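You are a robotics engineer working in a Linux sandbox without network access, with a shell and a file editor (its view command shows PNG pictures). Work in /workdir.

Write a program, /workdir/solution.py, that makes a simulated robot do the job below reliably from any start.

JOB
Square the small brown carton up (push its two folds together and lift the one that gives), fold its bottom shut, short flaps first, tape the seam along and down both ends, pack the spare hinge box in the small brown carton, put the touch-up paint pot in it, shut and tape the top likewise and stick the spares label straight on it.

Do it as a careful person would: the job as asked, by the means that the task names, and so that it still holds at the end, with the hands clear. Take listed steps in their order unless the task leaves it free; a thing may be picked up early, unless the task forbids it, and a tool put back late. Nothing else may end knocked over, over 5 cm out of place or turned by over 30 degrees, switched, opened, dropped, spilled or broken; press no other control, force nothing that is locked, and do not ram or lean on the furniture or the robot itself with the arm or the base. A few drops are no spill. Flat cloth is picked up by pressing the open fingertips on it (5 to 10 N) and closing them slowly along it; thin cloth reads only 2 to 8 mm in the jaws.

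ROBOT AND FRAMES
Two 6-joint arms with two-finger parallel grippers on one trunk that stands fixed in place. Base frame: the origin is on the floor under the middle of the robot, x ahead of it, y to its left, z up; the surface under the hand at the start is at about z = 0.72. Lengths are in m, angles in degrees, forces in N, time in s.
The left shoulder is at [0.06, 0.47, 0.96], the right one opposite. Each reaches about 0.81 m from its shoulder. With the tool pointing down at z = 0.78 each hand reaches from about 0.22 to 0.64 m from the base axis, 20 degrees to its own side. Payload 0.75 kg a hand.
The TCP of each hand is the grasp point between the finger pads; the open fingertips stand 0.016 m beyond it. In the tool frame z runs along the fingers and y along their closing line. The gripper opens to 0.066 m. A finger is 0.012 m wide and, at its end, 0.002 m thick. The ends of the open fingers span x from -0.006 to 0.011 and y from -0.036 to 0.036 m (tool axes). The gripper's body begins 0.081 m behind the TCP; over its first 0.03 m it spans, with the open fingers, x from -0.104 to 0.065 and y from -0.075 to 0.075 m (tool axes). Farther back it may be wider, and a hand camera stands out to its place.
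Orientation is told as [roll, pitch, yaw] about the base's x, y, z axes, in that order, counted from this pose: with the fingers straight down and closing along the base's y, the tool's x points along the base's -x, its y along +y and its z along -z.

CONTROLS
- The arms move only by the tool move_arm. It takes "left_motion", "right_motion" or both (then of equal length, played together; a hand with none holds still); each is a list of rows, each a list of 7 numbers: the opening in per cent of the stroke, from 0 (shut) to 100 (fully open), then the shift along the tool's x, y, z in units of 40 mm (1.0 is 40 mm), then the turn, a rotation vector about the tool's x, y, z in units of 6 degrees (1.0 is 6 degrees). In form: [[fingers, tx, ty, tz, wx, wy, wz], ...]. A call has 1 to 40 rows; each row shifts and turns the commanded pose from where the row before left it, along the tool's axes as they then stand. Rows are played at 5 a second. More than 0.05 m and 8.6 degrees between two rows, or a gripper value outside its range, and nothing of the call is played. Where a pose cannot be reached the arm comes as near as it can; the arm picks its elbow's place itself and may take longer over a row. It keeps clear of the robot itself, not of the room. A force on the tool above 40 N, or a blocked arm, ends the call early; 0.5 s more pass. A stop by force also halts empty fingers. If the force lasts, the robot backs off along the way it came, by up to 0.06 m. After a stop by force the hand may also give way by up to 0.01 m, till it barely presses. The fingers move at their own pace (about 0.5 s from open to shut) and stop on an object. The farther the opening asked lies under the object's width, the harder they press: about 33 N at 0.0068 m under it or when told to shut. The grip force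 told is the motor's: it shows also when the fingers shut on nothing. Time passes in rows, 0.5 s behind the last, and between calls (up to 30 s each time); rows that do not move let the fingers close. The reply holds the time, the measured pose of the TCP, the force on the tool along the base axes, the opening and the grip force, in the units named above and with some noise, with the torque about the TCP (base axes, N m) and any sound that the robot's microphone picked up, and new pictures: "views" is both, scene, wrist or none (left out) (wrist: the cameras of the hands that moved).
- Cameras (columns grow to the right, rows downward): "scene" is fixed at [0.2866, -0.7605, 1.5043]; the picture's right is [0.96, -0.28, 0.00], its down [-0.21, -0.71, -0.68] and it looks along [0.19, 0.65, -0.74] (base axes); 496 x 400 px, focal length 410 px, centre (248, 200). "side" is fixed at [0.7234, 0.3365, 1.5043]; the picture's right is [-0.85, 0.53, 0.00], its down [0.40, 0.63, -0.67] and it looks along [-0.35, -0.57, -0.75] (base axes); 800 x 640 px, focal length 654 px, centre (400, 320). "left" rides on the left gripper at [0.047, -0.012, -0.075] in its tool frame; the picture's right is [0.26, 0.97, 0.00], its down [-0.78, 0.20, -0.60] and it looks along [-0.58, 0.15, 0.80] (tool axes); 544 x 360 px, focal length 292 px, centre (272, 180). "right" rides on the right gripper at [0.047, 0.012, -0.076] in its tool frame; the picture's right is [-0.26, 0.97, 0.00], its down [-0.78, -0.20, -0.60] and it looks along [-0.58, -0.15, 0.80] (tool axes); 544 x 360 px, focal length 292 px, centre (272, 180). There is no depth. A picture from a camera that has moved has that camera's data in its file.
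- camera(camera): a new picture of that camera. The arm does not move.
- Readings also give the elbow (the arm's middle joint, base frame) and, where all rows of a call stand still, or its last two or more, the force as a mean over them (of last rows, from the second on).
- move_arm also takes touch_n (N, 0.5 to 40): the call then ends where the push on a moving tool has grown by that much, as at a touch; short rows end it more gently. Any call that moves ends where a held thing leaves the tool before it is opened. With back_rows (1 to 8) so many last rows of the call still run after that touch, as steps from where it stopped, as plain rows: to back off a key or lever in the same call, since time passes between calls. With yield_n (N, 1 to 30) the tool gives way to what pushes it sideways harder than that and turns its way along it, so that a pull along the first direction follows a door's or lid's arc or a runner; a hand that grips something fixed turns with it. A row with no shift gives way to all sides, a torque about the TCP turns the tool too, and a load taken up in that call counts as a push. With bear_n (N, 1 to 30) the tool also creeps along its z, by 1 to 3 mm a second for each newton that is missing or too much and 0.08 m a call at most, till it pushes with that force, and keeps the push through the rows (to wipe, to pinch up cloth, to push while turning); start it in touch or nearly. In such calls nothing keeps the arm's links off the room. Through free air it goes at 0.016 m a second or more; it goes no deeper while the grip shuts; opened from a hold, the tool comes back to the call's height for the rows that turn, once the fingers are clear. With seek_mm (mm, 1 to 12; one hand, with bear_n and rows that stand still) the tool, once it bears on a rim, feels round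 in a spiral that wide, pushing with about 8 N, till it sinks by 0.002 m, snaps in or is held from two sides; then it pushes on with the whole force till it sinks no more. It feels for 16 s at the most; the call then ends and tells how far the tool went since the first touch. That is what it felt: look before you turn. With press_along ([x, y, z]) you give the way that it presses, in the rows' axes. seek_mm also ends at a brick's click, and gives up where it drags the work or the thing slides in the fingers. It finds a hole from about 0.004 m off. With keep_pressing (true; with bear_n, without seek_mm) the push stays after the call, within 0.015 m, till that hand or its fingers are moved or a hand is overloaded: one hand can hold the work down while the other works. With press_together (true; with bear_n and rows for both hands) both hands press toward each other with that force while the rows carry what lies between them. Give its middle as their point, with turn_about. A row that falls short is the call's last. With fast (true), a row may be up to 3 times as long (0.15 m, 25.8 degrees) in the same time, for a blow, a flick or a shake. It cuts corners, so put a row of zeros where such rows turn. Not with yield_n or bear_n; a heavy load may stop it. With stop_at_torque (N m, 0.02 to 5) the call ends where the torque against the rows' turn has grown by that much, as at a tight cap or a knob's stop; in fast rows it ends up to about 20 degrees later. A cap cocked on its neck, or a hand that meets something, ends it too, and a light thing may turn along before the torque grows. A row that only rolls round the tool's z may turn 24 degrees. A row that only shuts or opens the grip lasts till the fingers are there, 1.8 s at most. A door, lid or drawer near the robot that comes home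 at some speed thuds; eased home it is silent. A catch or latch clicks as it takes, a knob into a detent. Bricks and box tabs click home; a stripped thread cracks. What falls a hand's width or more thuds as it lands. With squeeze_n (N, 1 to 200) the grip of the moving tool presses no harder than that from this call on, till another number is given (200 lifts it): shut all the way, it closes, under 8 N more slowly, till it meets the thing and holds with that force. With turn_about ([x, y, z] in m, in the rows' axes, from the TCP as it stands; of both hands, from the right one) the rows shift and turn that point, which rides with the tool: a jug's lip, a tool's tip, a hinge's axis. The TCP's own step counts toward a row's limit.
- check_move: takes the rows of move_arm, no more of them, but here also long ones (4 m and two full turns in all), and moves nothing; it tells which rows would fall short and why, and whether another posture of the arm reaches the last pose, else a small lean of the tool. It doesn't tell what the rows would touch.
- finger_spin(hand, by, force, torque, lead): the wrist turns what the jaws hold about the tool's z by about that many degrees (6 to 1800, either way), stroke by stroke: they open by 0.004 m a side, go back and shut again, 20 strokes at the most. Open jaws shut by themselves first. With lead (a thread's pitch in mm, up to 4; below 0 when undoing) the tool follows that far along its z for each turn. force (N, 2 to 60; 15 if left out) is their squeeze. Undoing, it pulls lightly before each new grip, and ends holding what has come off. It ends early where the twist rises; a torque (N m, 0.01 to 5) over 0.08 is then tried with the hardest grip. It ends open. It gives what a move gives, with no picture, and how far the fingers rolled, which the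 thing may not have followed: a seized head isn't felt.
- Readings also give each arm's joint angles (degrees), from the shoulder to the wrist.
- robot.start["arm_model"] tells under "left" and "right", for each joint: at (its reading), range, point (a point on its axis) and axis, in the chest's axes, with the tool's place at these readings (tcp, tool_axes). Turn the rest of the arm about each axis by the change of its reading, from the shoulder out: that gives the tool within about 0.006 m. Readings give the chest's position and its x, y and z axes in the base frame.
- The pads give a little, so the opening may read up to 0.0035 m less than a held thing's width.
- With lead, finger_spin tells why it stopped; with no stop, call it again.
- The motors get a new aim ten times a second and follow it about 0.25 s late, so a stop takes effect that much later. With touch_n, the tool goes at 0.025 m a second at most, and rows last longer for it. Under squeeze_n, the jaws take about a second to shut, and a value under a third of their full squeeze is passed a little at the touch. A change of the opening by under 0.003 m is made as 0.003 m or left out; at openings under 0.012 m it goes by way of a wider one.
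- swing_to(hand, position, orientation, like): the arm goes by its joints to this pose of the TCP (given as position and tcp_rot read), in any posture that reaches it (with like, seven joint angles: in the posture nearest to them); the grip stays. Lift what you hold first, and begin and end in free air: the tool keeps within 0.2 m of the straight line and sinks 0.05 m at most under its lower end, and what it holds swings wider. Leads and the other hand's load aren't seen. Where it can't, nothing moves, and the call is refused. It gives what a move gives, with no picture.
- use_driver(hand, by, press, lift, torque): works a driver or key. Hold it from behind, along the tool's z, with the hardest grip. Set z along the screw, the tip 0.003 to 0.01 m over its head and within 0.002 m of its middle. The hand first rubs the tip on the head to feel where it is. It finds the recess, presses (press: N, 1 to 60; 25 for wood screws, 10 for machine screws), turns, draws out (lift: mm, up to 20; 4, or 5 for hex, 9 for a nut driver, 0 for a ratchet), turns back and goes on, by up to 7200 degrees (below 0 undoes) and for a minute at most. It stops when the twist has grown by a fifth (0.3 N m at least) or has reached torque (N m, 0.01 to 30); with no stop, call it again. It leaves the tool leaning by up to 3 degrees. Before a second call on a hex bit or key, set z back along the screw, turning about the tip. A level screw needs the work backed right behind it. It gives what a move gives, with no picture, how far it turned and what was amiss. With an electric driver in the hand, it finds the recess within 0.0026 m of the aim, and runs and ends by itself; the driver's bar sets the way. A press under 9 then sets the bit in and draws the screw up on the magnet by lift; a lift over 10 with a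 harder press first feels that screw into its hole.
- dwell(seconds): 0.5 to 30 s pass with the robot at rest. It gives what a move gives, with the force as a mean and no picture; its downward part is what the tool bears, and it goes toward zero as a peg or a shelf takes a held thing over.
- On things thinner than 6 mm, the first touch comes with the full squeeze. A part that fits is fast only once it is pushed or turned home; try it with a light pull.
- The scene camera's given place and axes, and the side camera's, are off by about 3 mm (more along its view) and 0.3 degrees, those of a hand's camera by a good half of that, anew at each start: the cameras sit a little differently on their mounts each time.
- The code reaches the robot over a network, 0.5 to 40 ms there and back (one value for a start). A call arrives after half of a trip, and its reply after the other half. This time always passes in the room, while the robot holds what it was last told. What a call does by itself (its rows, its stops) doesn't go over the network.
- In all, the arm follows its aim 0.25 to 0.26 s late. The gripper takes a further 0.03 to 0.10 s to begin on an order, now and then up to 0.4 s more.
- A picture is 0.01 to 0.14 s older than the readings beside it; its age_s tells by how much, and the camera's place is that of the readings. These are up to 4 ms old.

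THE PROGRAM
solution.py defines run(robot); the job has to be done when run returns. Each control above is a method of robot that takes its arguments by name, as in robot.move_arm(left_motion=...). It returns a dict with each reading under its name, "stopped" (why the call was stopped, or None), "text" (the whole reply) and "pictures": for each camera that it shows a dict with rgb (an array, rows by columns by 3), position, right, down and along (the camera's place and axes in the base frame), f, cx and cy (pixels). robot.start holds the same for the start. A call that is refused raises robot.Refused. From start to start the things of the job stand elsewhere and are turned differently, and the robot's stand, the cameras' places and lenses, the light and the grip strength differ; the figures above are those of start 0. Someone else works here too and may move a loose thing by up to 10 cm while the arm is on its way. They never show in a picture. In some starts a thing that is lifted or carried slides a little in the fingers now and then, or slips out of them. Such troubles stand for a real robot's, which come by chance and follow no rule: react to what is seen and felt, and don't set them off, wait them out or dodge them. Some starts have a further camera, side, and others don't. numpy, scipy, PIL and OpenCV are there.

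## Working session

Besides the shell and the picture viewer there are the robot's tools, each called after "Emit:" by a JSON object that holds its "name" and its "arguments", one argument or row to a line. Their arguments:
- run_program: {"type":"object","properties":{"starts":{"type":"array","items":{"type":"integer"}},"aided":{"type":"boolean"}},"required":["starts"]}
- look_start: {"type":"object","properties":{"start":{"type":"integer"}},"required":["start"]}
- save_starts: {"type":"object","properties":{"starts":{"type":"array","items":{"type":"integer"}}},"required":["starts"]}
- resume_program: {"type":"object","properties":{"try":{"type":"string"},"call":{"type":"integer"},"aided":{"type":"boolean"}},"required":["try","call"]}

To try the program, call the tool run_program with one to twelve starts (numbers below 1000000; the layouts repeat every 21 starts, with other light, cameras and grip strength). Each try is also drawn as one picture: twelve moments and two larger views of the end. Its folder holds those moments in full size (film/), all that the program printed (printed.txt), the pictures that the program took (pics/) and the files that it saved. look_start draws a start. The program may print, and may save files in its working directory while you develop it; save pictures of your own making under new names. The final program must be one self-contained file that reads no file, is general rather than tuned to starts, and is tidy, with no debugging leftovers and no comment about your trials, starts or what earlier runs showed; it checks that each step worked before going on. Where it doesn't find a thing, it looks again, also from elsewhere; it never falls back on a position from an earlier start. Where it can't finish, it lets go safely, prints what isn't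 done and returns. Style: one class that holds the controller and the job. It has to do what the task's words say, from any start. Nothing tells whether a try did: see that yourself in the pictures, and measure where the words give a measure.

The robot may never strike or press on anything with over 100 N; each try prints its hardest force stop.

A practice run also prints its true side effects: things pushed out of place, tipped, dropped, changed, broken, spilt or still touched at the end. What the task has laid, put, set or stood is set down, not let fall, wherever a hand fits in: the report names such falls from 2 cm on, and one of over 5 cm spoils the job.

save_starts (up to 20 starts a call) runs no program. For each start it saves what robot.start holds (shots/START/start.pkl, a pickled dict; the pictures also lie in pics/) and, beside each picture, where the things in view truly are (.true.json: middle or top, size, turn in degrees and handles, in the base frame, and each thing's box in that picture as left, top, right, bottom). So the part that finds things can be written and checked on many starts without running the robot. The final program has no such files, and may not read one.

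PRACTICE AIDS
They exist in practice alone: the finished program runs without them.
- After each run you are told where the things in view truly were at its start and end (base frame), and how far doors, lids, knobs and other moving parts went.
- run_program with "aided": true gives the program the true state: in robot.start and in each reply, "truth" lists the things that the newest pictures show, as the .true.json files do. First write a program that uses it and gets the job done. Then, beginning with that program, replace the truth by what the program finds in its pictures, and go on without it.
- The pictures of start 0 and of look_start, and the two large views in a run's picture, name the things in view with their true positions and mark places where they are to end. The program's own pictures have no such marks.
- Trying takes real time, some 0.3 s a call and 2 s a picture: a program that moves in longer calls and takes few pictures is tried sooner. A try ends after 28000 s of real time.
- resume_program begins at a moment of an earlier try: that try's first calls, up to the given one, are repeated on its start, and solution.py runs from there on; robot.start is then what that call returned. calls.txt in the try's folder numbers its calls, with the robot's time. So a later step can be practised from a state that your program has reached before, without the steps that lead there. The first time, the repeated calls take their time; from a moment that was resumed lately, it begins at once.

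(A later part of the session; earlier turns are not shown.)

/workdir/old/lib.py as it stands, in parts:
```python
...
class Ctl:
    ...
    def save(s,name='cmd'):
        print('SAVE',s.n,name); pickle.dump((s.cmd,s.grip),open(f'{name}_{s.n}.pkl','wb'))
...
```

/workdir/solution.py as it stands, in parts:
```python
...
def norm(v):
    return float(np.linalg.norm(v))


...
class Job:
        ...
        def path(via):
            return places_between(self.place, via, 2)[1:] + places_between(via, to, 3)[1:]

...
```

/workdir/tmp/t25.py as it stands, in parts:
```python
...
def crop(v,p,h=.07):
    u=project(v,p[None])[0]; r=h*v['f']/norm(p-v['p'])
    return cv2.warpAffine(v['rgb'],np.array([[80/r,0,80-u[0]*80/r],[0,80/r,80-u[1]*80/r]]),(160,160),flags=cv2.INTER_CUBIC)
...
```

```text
The carton is packed, taped and labelled.

start 90022: the program ran to its end; ended at 1088 s after 557 calls; force stops 0; side effects: none; picture: runs/113_start90022/film.png
truly, at the start (base frame, m): small brown carton middle [0.391, -0.12, 0.722], turned -98.0 degrees; spare hinge box middle [0.395, -0.442, 0.741], turned -10.0 degrees; small brown carton inside top [0.347, -0.114, 0.808], turned -98.0 degrees; touch-up paint pot middle [0.55, -0.453, 0.748], turned -82.0 degrees; spares label middle [0.497, 0.126, 0.795], turned -90.0 degrees; small brown carton back wall middle [0.369, -0.288, 0.732], turned to 178.0 degrees (shut 90.0, open 0.0); small brown carton back bottom flap middle [0.276, -0.275, 0.732], turned to 0.0 degrees (shut 90.0, open 0.0); small brown carton back top flap middle [0.462, -0.301, 0.732], turned to 0.0 degrees (shut 90.0, open 0.0); small brown carton left bottom flap middle [0.307, -0.073, 0.729], turned to 0.0 degrees (shut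 90.0, open 0.0); small brown carton front bottom flap middle [0.298, -0.107, 0.722], turned to 0.0 degrees (shut 90.0, open 0.0); small brown carton left wall middle [0.396, -0.085, 0.729], turned to 2.0 degrees (shut 90.0, open 0.0); red tape gun middle [0.46, -0.583, 0.749], turned -8.0 degrees; label feeder middle [0.523, 0.126, 0.757], turned -90.0 degrees; small brown carton left top flap middle [0.485, -0.097, 0.729], turned to 0.0 degrees (shut 90.0, open 0.0); small brown carton front top flap middle [0.484, -0.132, 0.722], turned to 0.0 degrees (shut 90.0, open 0.0)
truly, at the end (base frame, m): small brown carton middle [0.324, -0.166, 0.772], turned 147.0 degrees; spare hinge box middle [0.345, -0.124, 0.744], turned -123.0 degrees; spares label middle [0.397, -0.058, 0.825], turned -122.0 degrees; small brown carton front top flap middle [0.347, -0.129, 0.823], turned to 90.2 degrees (shut 90.0, open 0.0); small brown carton left top flap middle [0.434, -0.135, 0.817], turned to 93.2 degrees (shut 90.0, open 0.0)
truly, parts that move: small brown carton back wall turns from 90 (shut) to 0 (open) degrees: 178 at the start, 45 to 178 on the way, 91.9 at the end; small brown carton back bottom flap turns from 90 (shut) to 0 (open) degrees: 0 at the start, -2.1 to 90.4 on the way, 90 at the end; small brown carton back top flap turns from 90 (shut) to 0 (open) degrees: 0 at the start, -2.1 to 90.4 on the way, 90.4 at the end; small brown carton left bottom flap turns from 90 (shut) to 0 (open) degrees: 0 at the start, 0 to 159.8 on the way, 92.3 at the end; small brown carton front bottom flap turns from 90 (shut) to 0 (open) degrees: 0 at the start, -2.6 to 90.5 on the way, 90 at the end; small brown carton left wall turns from 90 (shut) to 0 (open) degrees: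 2 at the start, 2 to 135 on the way, 88.1 at the end; small brown carton left top flap turns from 90 (shut) to 0 (open) degrees: 0 at the start, 0 to 155.8 on the way, 93.2 at the end; small brown carton front top flap turns from 90 (shut) to 0 (open) degrees: 0 at the start, -0.6 to 90.4 on the way, 90.2 at the end
The carton is packed, taped and labelled.

start 90023: the program ran to its end; ended at 1040 s after 535 calls; force stops 0; side effects: none; picture: runs/113_start90023/film.png
truly, at the start (base frame, m): small brown carton middle [0.46, -0.055, 0.722], turned -90.0 degrees; spare hinge box middle [0.455, -0.417, 0.741], turned -151.0 degrees; small brown carton inside top [0.415, -0.055, 0.808], turned -90.0 degrees; touch-up paint pot middle [0.59, -0.41, 0.748], turned -90.0 degrees; spares label middle [0.544, 0.16, 0.795], turned -90.0 degrees; small brown carton back bottom flap middle [0.366, -0.225, 0.732], turned to 0.0 degrees (shut 90.0, open 0.0); small brown carton back wall middle [0.46, -0.225, 0.732], turned to 178.0 degrees (shut 90.0, open 0.0); small brown carton back top flap middle [0.554, -0.225, 0.732], turned to 0.0 degrees (shut 90.0, open 0.0); small brown carton left bottom flap middle [0.37, -0.02, 0.729], turned to 0.0 degrees (shut 90.0, open 0.0); small brown carton front bottom flap middle [0.366, -0.055, 0.722], turned to 0.0 degrees (shut 90.0, open 0.0); red tape gun middle [0.471, -0.537, 0.749], turned 0.0 degrees; small brown carton left wall middle [0.46, -0.02, 0.729], turned to 2.0 degrees (shut 90.0, open 0.0); small brown carton front top flap middle [0.554, -0.055, 0.722], turned to 0.0 degrees (shut 90.0, open 0.0); label feeder middle [0.57, 0.16, 0.757], turned -90.0 degrees; small brown carton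 left top flap middle [0.55, -0.02, 0.729], turned to 0.0 degrees (shut 90.0, open 0.0); carton leaflet middle [0.77, -0.19, 0.853], turned -90.0 degrees
truly, at the end (base frame, m): small brown carton middle [0.337, -0.164, 0.772], turned 146.0 degrees; spare hinge box middle [0.365, -0.122, 0.744], turned -124.0 degrees; small brown carton inside top [0.386, -0.092, 0.728], turned 146.0 degrees; touch-up paint pot middle [0.404, -0.054, 0.751], turned -78.0 degrees; spares label middle [0.4, -0.063, 0.825], turned -125.0 degrees; small brown carton front top flap middle [0.362, -0.128, 0.823], turned to 90.2 degrees (shut 90.0, open 0.0); small brown carton left top flap middle [0.448, -0.135, 0.818], turned to 91.2 degrees (shut 90.0, open 0.0)
truly, parts that move: small brown carton back bottom flap turns from 90 (shut) to 0 (open) degrees: 0 at the start, -1.7 to 90.4 on the way, 90 at the end; small brown carton back wall turns from 90 (shut) to 0 (open) degrees: 178 at the start, 45 to 178 on the way, 92 at the end; small brown carton back top flap turns from 90 (shut) to 0 (open) degrees: 0 at the start, -1.1 to 90.4 on the way, 90.4 at the end; small brown carton left bottom flap turns from 90 (shut) to 0 (open) degrees: 0 at the start, 0 to 159.4 on the way, 90.9 at the end; small brown carton front bottom flap turns from 90 (shut) to 0 (open) degrees: 0 at the start, 0 to 90.4 on the way, 90 at the end; small brown carton left wall turns from 90 (shut) to 0 (open) degrees: 2 at the start, 2 to 135 on the way, 88 at the end; small brown carton front top flap turns from 90 (shut) to 0 (open) degrees: 0 at the start, -0.3 to 90.3 on the way, 90.2 at the end; small brown carton left top flap turns from 90 (shut) to 0 (open) degrees: 0 at the start, -0.6 to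 154.5 on the way, 91.2 at the end
The carton is packed, taped and labelled.
```

```bash
cd /workdir && cat tmp/ends.py && python3 tmp/ends.py 113 && ls runs/113_start90022 runs/113_start90022/film && cat runs/113_start90022/printed.txt && ls runs/113_start90022/pics | tail -40
```

```text
"""ends.py RUN : the last views of the carton in each try of a run"""
import glob,sys,os,numpy as np,json
from PIL import Image,ImageDraw
tiles=[]
for d in sorted(glob.glob(f'runs/{sys.argv[1]}_*')):
    ims=[]
    for cam in('left','right'):
        f=sorted(glob.glob(d+f'/pics/*_{cam}.png'))[-1]; j=json.load(open(f[:-3]+'json')); im=Image.open(f).convert('RGB')
        v=np.array([.39,-.092,.80])-j['position']; z=v@j['along']; u,w=j['cx']+j['f']*(v@j['right'])/z,j['cy']+j['f']*(v@j['down'])/z
        ims.append(im.crop((int(u-125),int(w-105),int(u+125),int(w+105))))
    t=Image.new('RGB',(500,210)); t.paste(ims[0],(0,0)); t.paste(ims[1],(250,0)); ImageDraw.Draw(t).text((4,2),d.split('start')[1],fill=(255,255,0)); tiles.append(t)
out=Image.new('RGB',(1500,210*((len(tiles)+2)//3)))
for k,t in enumerate(tiles): out.paste(t,(500*(k%3),210*(k//3)))
out.save('tmp/m.png')
runs/113_start90022:
calls.txt
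film
film.png
pics
printed.txt
solution.py

runs/113_start90022/film:
00_0s.png
01_93s.png
02_142s.png
03_260s.png
04_387s.png
05_533s.png
06_636s.png
07_702s.png
08_821s.png
09_986s.png
10_1020s.png
11_1088s.png
The carton is packed, taped and labelled.
483_right.json
483_right.png
487_right.json
487_right.png
490_right.json
490_right.png
532_left.json
532_left.png
533_right.json
533_right.png
534_scene.json
534_scene.png
537_left.json
537_left.png
538_right.json
538_right.png
540_left.json
540_left.png
541_scene.json
541_scene.png
543_left.json
543_left.png
552_right.json
552_right.png
553_scene.json
553_scene.png
555_right.json
555_right.png
557_right.json
557_right.png
558_scene.json
558_scene.png
560_right.json
560_right.png
595_left.json
595_left.png
596_right.json
596_right.png
597_scene.json
597_scene.png
```

View /workdir/runs/113_start90022/film.png

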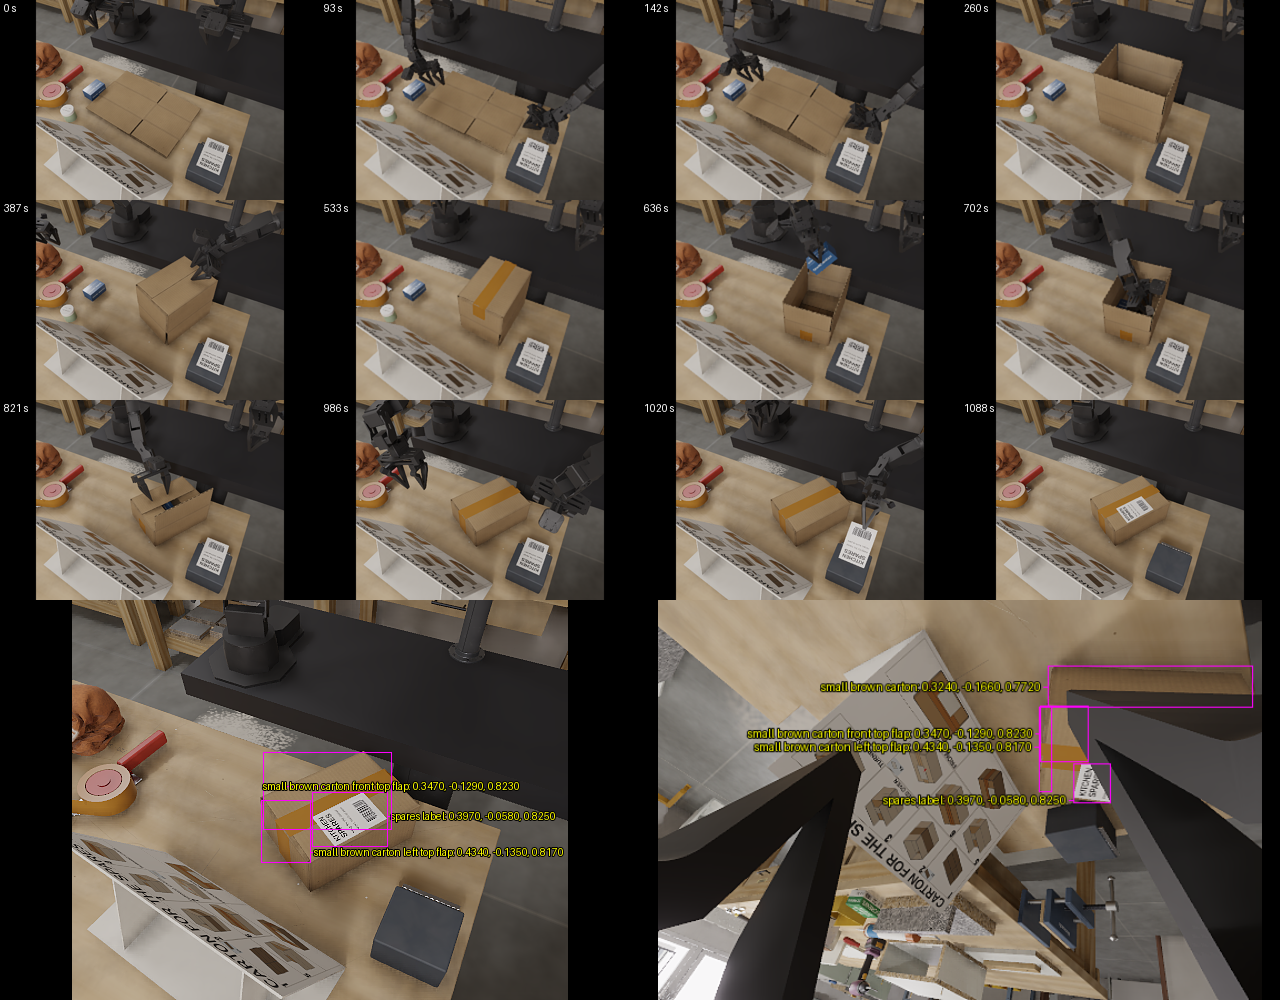

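View /workdir/tmp/m.png

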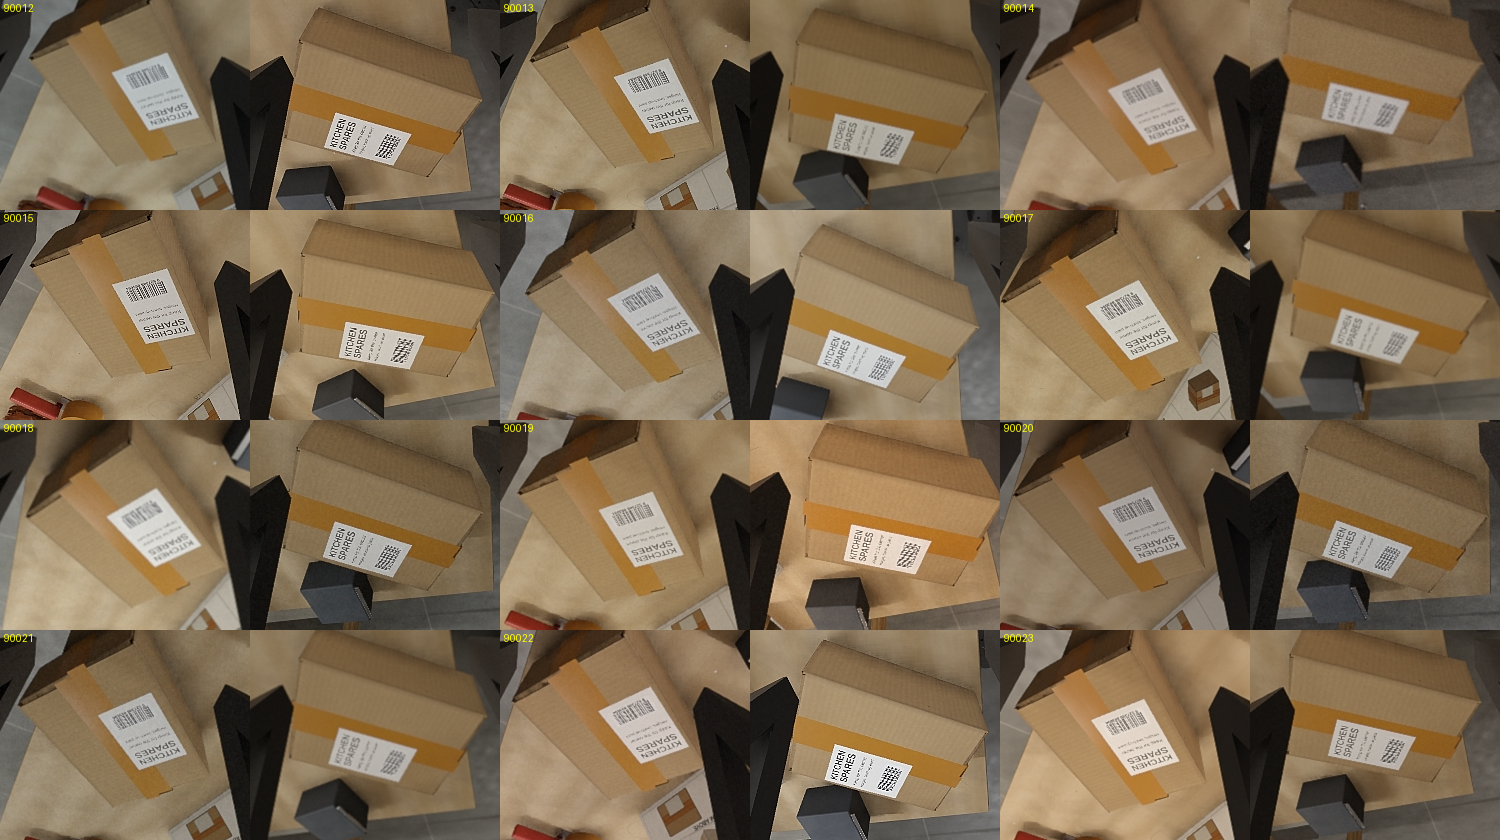

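```bash
cd /workdir && awk '{print}' runs/113_start90022/calls.txt | grep -n -i "camera" | sed -n 1,200p | awk -F: '{print $2 $3 $4}' | cut -c1-70 | tail -70 | head -45; ls runs/113_start90022/pics | grep png | tr '\n' ' '
```

```text
197 390.0 s camera
199 401.5 s camera
205 409.7 s camera
208 422.4 s camera
248 504.4 s camera
249 504.4 s camera
250 504.4 s camera
253 509.8 s camera
254 509.8 s camera
263 533.3 s camera
264 533.3 s camera
265 533.3 s camera
294 598.6 s camera
295 598.6 s camera
296 598.6 s camera
298 603.8 s camera
299 603.9 s camera
301 605.8 s camera
306 615.8 s camera
321 651.3 s camera
322 651.3 s camera
324 654.5 s camera
327 660.7 s camera
328 660.7 s camera
329 660.7 s camera
331 665.9 s camera
332 665.9 s camera
334 668.6 s camera
337 673.5 s camera
353 709.9 s camera
354 709.9 s camera
356 713.1 s camera
359 719.3 s camera
360 719.4 s camera
361 719.4 s camera
372 746.4 s camera
373 746.4 s camera
374 746.4 s camera
395 791.1 s camera
396 791.1 s camera
397 791.1 s camera
414 821.5 s camera
415 821.5 s camera
417 824.2 s camera
430 850.2 s camera
000_left.png 000_right.png 000_scene.png 000_side.png 002_left.png 003_right.png 006_left.png 007_right.png 009_left.png 010_right.png 013_left.png 014_right.png 015_scene.png 017_left.png 018_right.png 021_left.png 022_right.png 024_left.png 025_right.png 028_left.png 029_right.png 043_left.png 044_right.png 045_scene.png 079_left.png 080_right.png 081_scene.png 114_left.png 115_right.png 116_scene.png 127_left.png 128_right.png 129_scene.png 151_left.png 152_right.png 153_scene.png 167_left.png 168_right.png 169_scene.png 189_left.png 190_right.png 191_scene.png 207_left.png 208_scene.png 210_left.png 222_right.png 223_scene.png 225_right.png 227_right.png 228_scene.png 230_right.png 232_right.png 239_right.png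 242_right.png 285_left.png 286_right.png 287_scene.png 290_left.png 291_right.png 301_left.png 302_right.png 303_scene.png 334_left.png 335_right.png 336_scene.png 338_right.png 339_scene.png 341_right.png 346_right.png 362_right.png 363_scene.png 365_right.png 368_left.png 369_right.png 370_scene.png 372_right.png 373_scene.png 375_right.png 378_right.png 395_right.png 396_scene.png 398_right.png 401_left.png 402_right.png 403_scene.png 414_left.png 415_right.png 416_scene.png 438_left.png 439_right.png 440_scene.png 457_left.png 458_scene.png 460_left.png 473_right.png 474_scene.png 476_right.png 478_right.png 479_scene.png 481_right.png 483_right.png 487_right.png 490_right.png 532_left.png 533_right.png 534_scene.png 537_left.png 538_right.png 540_left.png 541_scene.png 543_left.png 552_right.png 553_scene.png 555_right.png 557_right.png 558_scene.png 560_right.png 595_left.png 596_right.png 597_scene.png 
```

```bash
cd /workdir && cat > tmp/tails.py <<'E'
"""tails.py RUN : both end walls, rectified, after taping the bottom and after taping the top"""
import glob,sys,json,re,numpy as np,cv2
from PIL import Image,ImageDraw
def load(f):
    j=json.load(open(f[:-3]+'json')); return j,np.array(Image.open(f).convert('RGB'))
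d=sys.argv[1]
print(open(d+'/calls.txt').read()[:300])
E
python3 - <<'E'
from PIL import Image
d='/workdir/runs/113_start90022/pics/'
fs=['398_right.png','401_left.png','285_left.png','286_right.png','287_scene.png','290_left.png','291_right.png','532_left.png','533_right.png','534_scene.png','537_left.png','538_right.png']
out=Image.new('RGB',(544*3,360*4))
from PIL import ImageDraw
for k,f in enumerate(fs):
    im=Image.open(d+f).convert('RGB'); ImageDraw.Draw(im).text((4,2),f,fill=(255,255,0)); out.paste(im.crop((0,0,544,360)),(544*(k%3),360*(k//3)))
out.save('/workdir/tmp/m2.png')
E
```

```text
(no output)
```

View /workdir/tmp/m2.png

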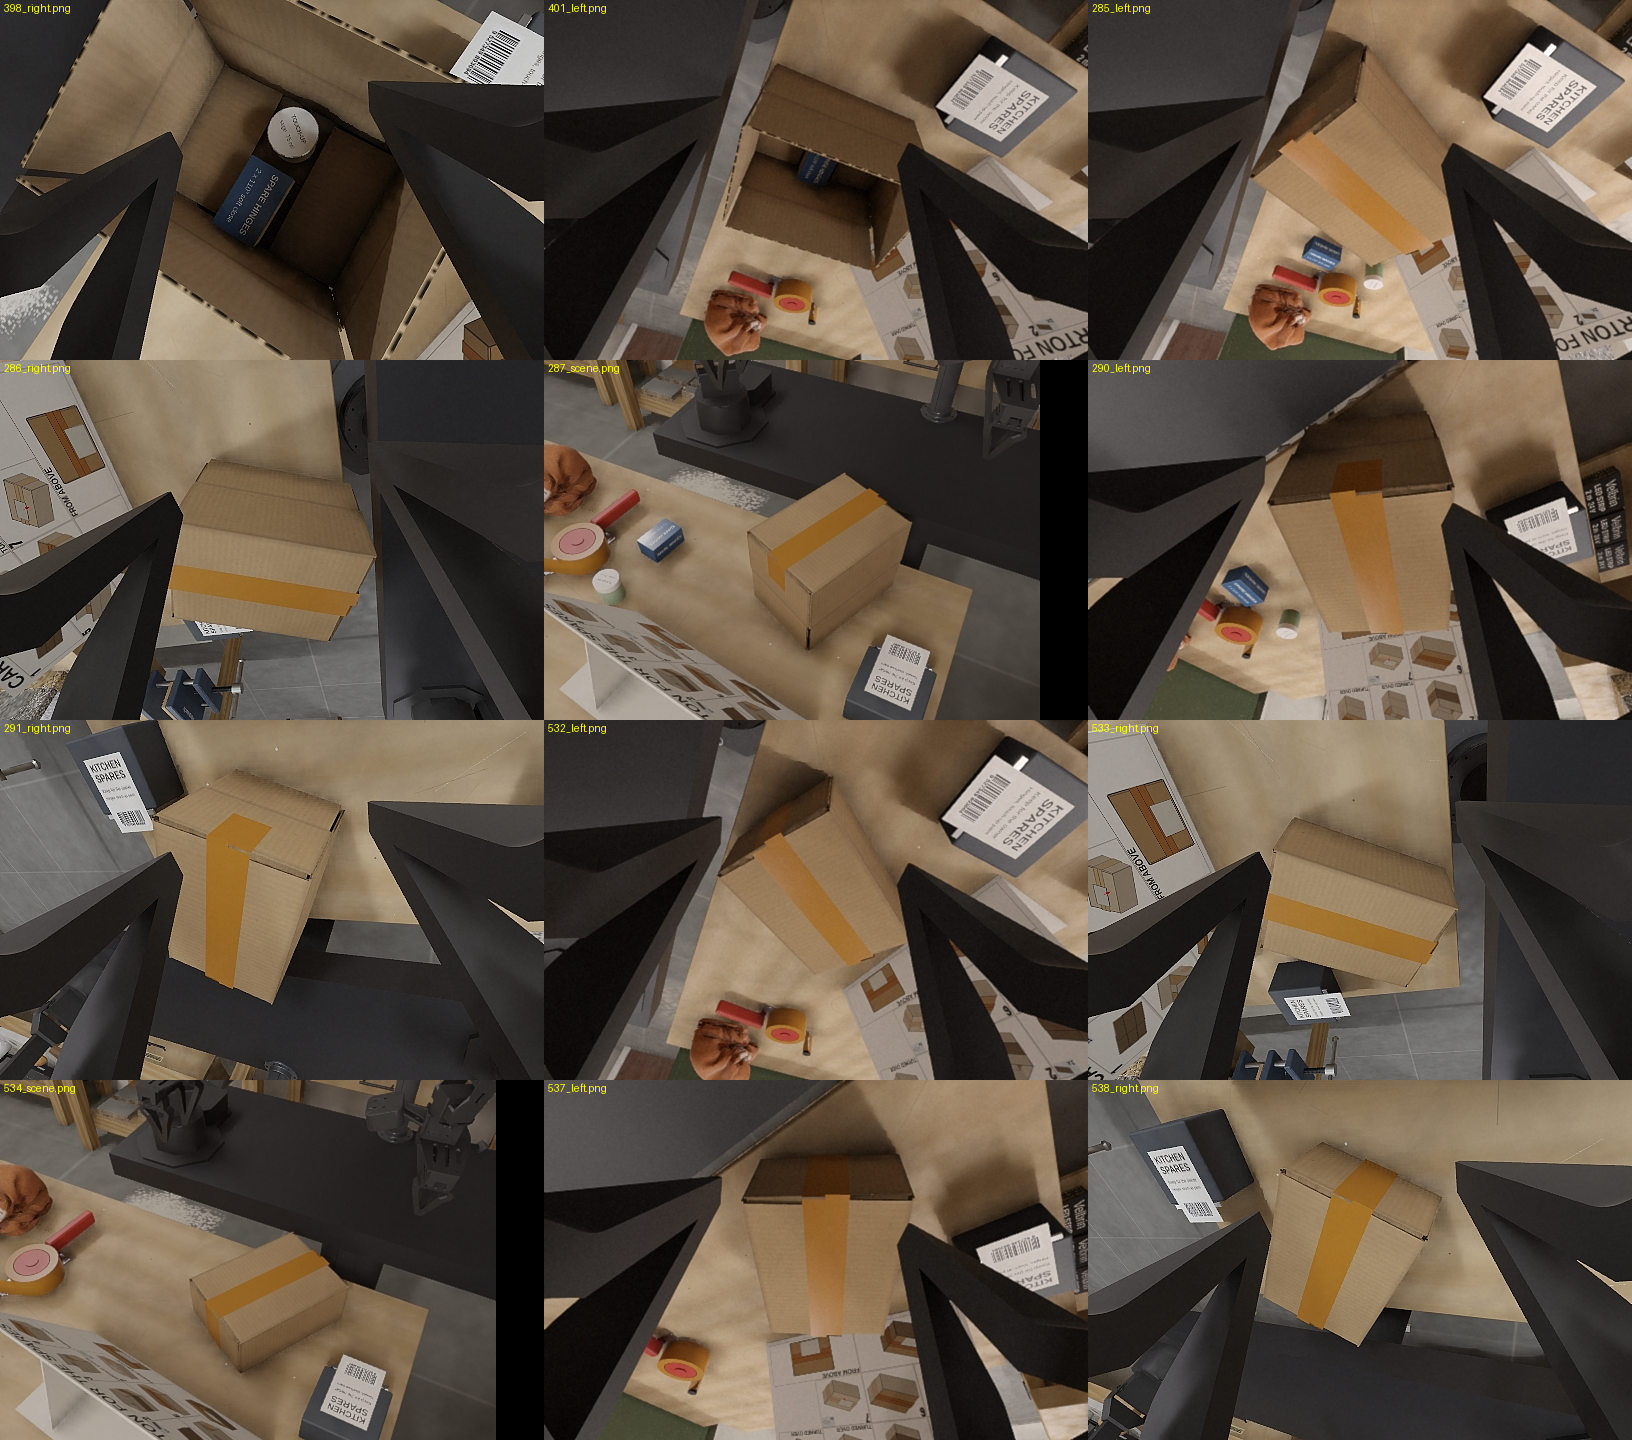

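```bash
cd /workdir && cat > tmp/tails.py <<'E'
"""tails.py RUN : the views of both end walls after taping the bottom and after taping the top"""
import glob,sys,os,json,numpy as np
from PIL import Image,ImageDraw
rows=[]
for d in sorted(glob.glob(f'runs/{sys.argv[1]}_*')):
    names={os.path.basename(f) for f in glob.glob(d+'/pics/*.png')}
    pairs=[n for n in range(100,900) if f'{n:03d}_left.png' in names and f'{n+1:03d}_right.png' in names and f'{n+2:03d}_scene.png' not in names]
    print(d,pairs)
    t=Image.new('RGB',(4*200,200))
    for i,(n,rim) in enumerate(zip((pairs[0],pairs[-1]),(.1865,.103))):
        for k,(cam,m,s) in enumerate((('left',n,-1),('right',n+1,1))):
            f=f'{d}/pics/{m:03d}_{cam}.png'; j=json.load(open(f[:-3]+'json')); im=Image.open(f).convert('RGB')
            c=np.array([.39,-.092,.72+rim-.02]); a=np.array([np.cos(np.radians(-35)),np.sin(np.radians(-35)),0])*.12
            e=min((c+a,c-a),key=lambda p:np.linalg.norm(p-j['position']))
            v=e-j['position']; z=v@j['along']; u,w=j['cx']+j['f']*(v@j['right'])/z,j['cy']+j['f']*(v@j['down'])/z
            t.paste(im.crop((int(u-100),int(w-90),int(u+100),int(w+110))),(200*(2*i+k),0))
    ImageDraw.Draw(t).text((4,2),d.split('start')[1],fill=(255,255,0)); rows.append(t)
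out=Image.new('RGB',(1610,200*((len(rows)+1)//2)))
for k,t in enumerate(rows): out.paste(t,(810*(k%2),200*(k//2)))
out.save('tmp/m3.png')
E
python3 tmp/tails.py 113; cat runs/113_*/printed.txt | sort | uniq -c; cmp solution.py runs/113_start90022/solution.py && echo same
```

```text
runs/113_start90012 [310, 541]
runs/113_start90013 [282, 540]
runs/113_start90014 [280, 520]
runs/113_start90015 [276, 518]
runs/113_start90016 [267, 517]
runs/113_start90017 [298, 544]
runs/113_start90018 [180, 301, 533]
runs/113_start90019 [271, 510]
runs/113_start90020 [326, 567]
runs/113_start90021 [268, 506]
runs/113_start90022 [290, 537]
runs/113_start90023 [270, 504]
      1 Mishap: the box has been moved.
     12 The carton is packed, taped and labelled.
same
```

View /workdir/tmp/m3.png

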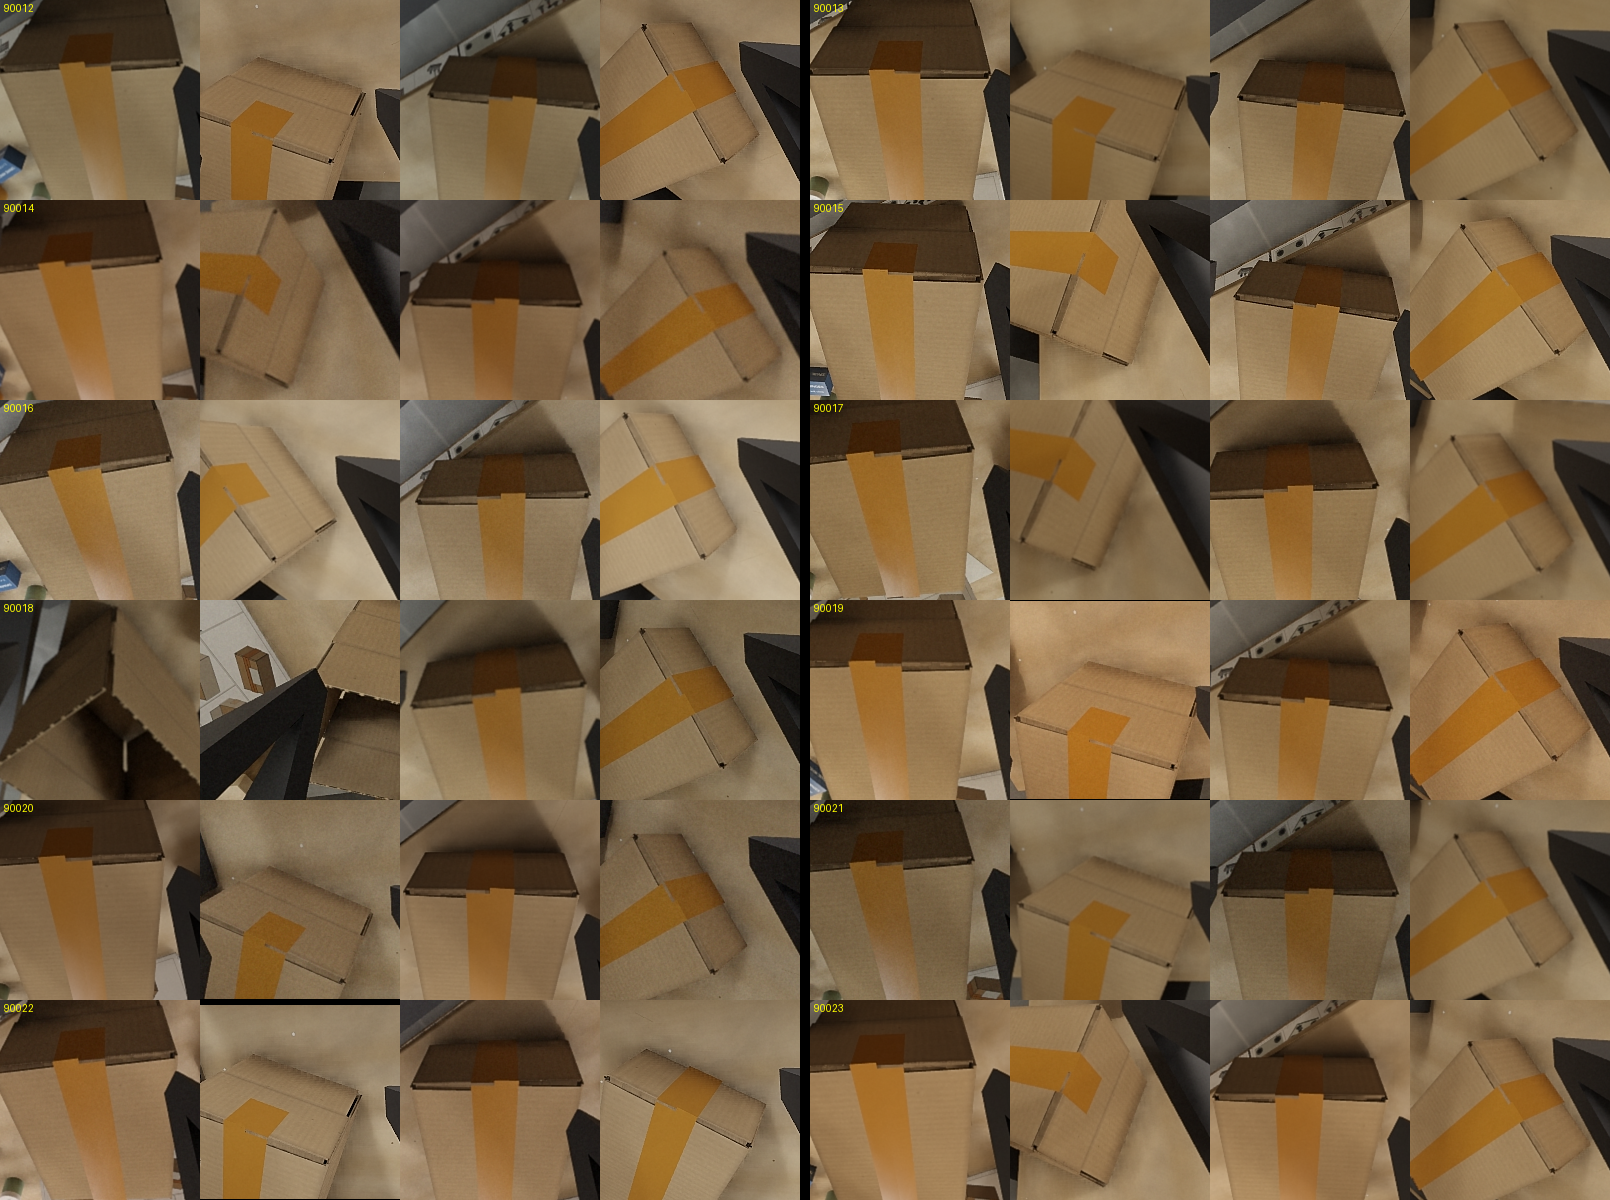

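```bash
cd /workdir && python3 - <<'E'
from PIL import Image
d='runs/113_start90018/pics/'
out=Image.new('RGB',(1088,360))
for k,f in enumerate(['301_left.png','302_right.png']): out.paste(Image.open(d+f).convert('RGB'),(544*k,0))
out.save('tmp/m4.png')
import ast,re
src=open('solution.py').read(); t=ast.parse(src)
print('classes',[n.name for n in ast.walk(t) if isinstance(n,ast.ClassDef)])
defs=[n.name for n in ast.walk(t) if isinstance(n,ast.FunctionDef)]
consts=[x.id for n in t.body if isinstance(n,ast.Assign) for g in n.targets for x in ast.walk(g) if isinstance(x,ast.Name)]
print('unused',[n for n in defs+consts if len(re.findall(r'\b'+n+r'\b',src))<2])
print('longest line',max(map(len,src.splitlines())))
E
grep -n -i -E "trial|start [0-9]|debug|todo|earlier run|truth|aided|\.save|imwrite|open\(" solution.py; tail -60 solution.py
```

```text
classes ['Mishap', 'Unseen', 'Job']
unused ['__init__']
longest line 120
590:    def trial(fold, blur):
594:    rough = max(trial(fold, 0.005) for fold in range(-21, 140 if k % 2 else 100, 3))[1]
595:    return max(trial(fold, 0.002) for fold in range(rough - 3, rough + 4))[1:]
                with suppress(Mishap):
                    self.shift(hand, step, 0.5)

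    def recover(self):
        """After a mishap: takes the hands clear, empties the right one and sees how the carton stands."""
        for hand in HANDS:
            self.back_off(hand)
        if self.held['right']:
            self.put_back('right')
        free = [hand for hand in HANDS if not self.held[hand]]
        self.see_carton(*free)
        if self.flaps[::2].max() > 85 and not (self.taped or any(self.taped_at(along) for along in (-0.08, 0, 0.11))):
            self.flaps[::2] = np.minimum(self.flaps[::2], 45)
            self.see_carton(*free)

    def persist(self, step, *arguments):
        """Does a step, going on from what is seen after each mishap."""
        for attempt in range(6):
            try:
                if attempt:
                    self.recover()
                return step(*arguments)
            except Mishap as why:
                print(f'Mishap: {why}.')
        raise Mishap('one step has failed too often')

    def work(self):
        steps = [('squaring the carton up', self.square_up),
                 ('standing it bottom up', self.stand_up),
                 ('shutting and taping its bottom', self.shut_and_tape),
                 ('turning it over', self.turn_over),
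                 ('packing the hinge box', self.pack, 'box'),
                 ('packing the paint pot', self.pack, 'pot'),
                 ('shutting and taping its top', self.shut_and_tape),
                 ('sticking the label on', self.stick_label),
                 ('putting the tape gun back', self.tidy_gun)]
        try:
            self.see_all()
            while steps:
                self.persist(*steps[0][1:])
                steps.pop(0)
        except Exception as why:  # whatever has gone wrong, the hands still let go safely
            print(f'Giving up: {why}.')
        for hand in HANDS:
            self.back_off(hand)
        for hand in HANDS:
            with suppress(Mishap):
                if self.held[hand]:
                    self.put_back(hand)
                self.withdraw(hand)
        for step in steps:
            print(f'Not done: {step[0]}.')
        for doubt in self.doubts:
            print(f'In doubt: {doubt}.')
        if not steps:
            print('The carton is packed, taped and labelled.')


def run(robot):
    Job(robot).work()
```

View /workdir/tmp/m4.png

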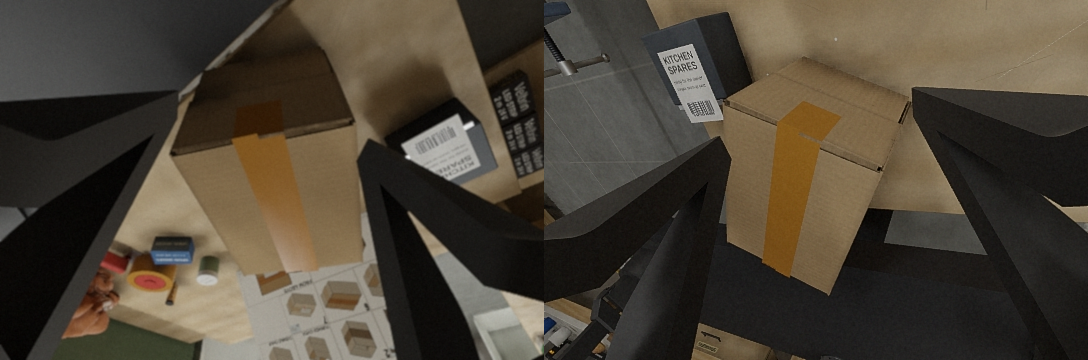

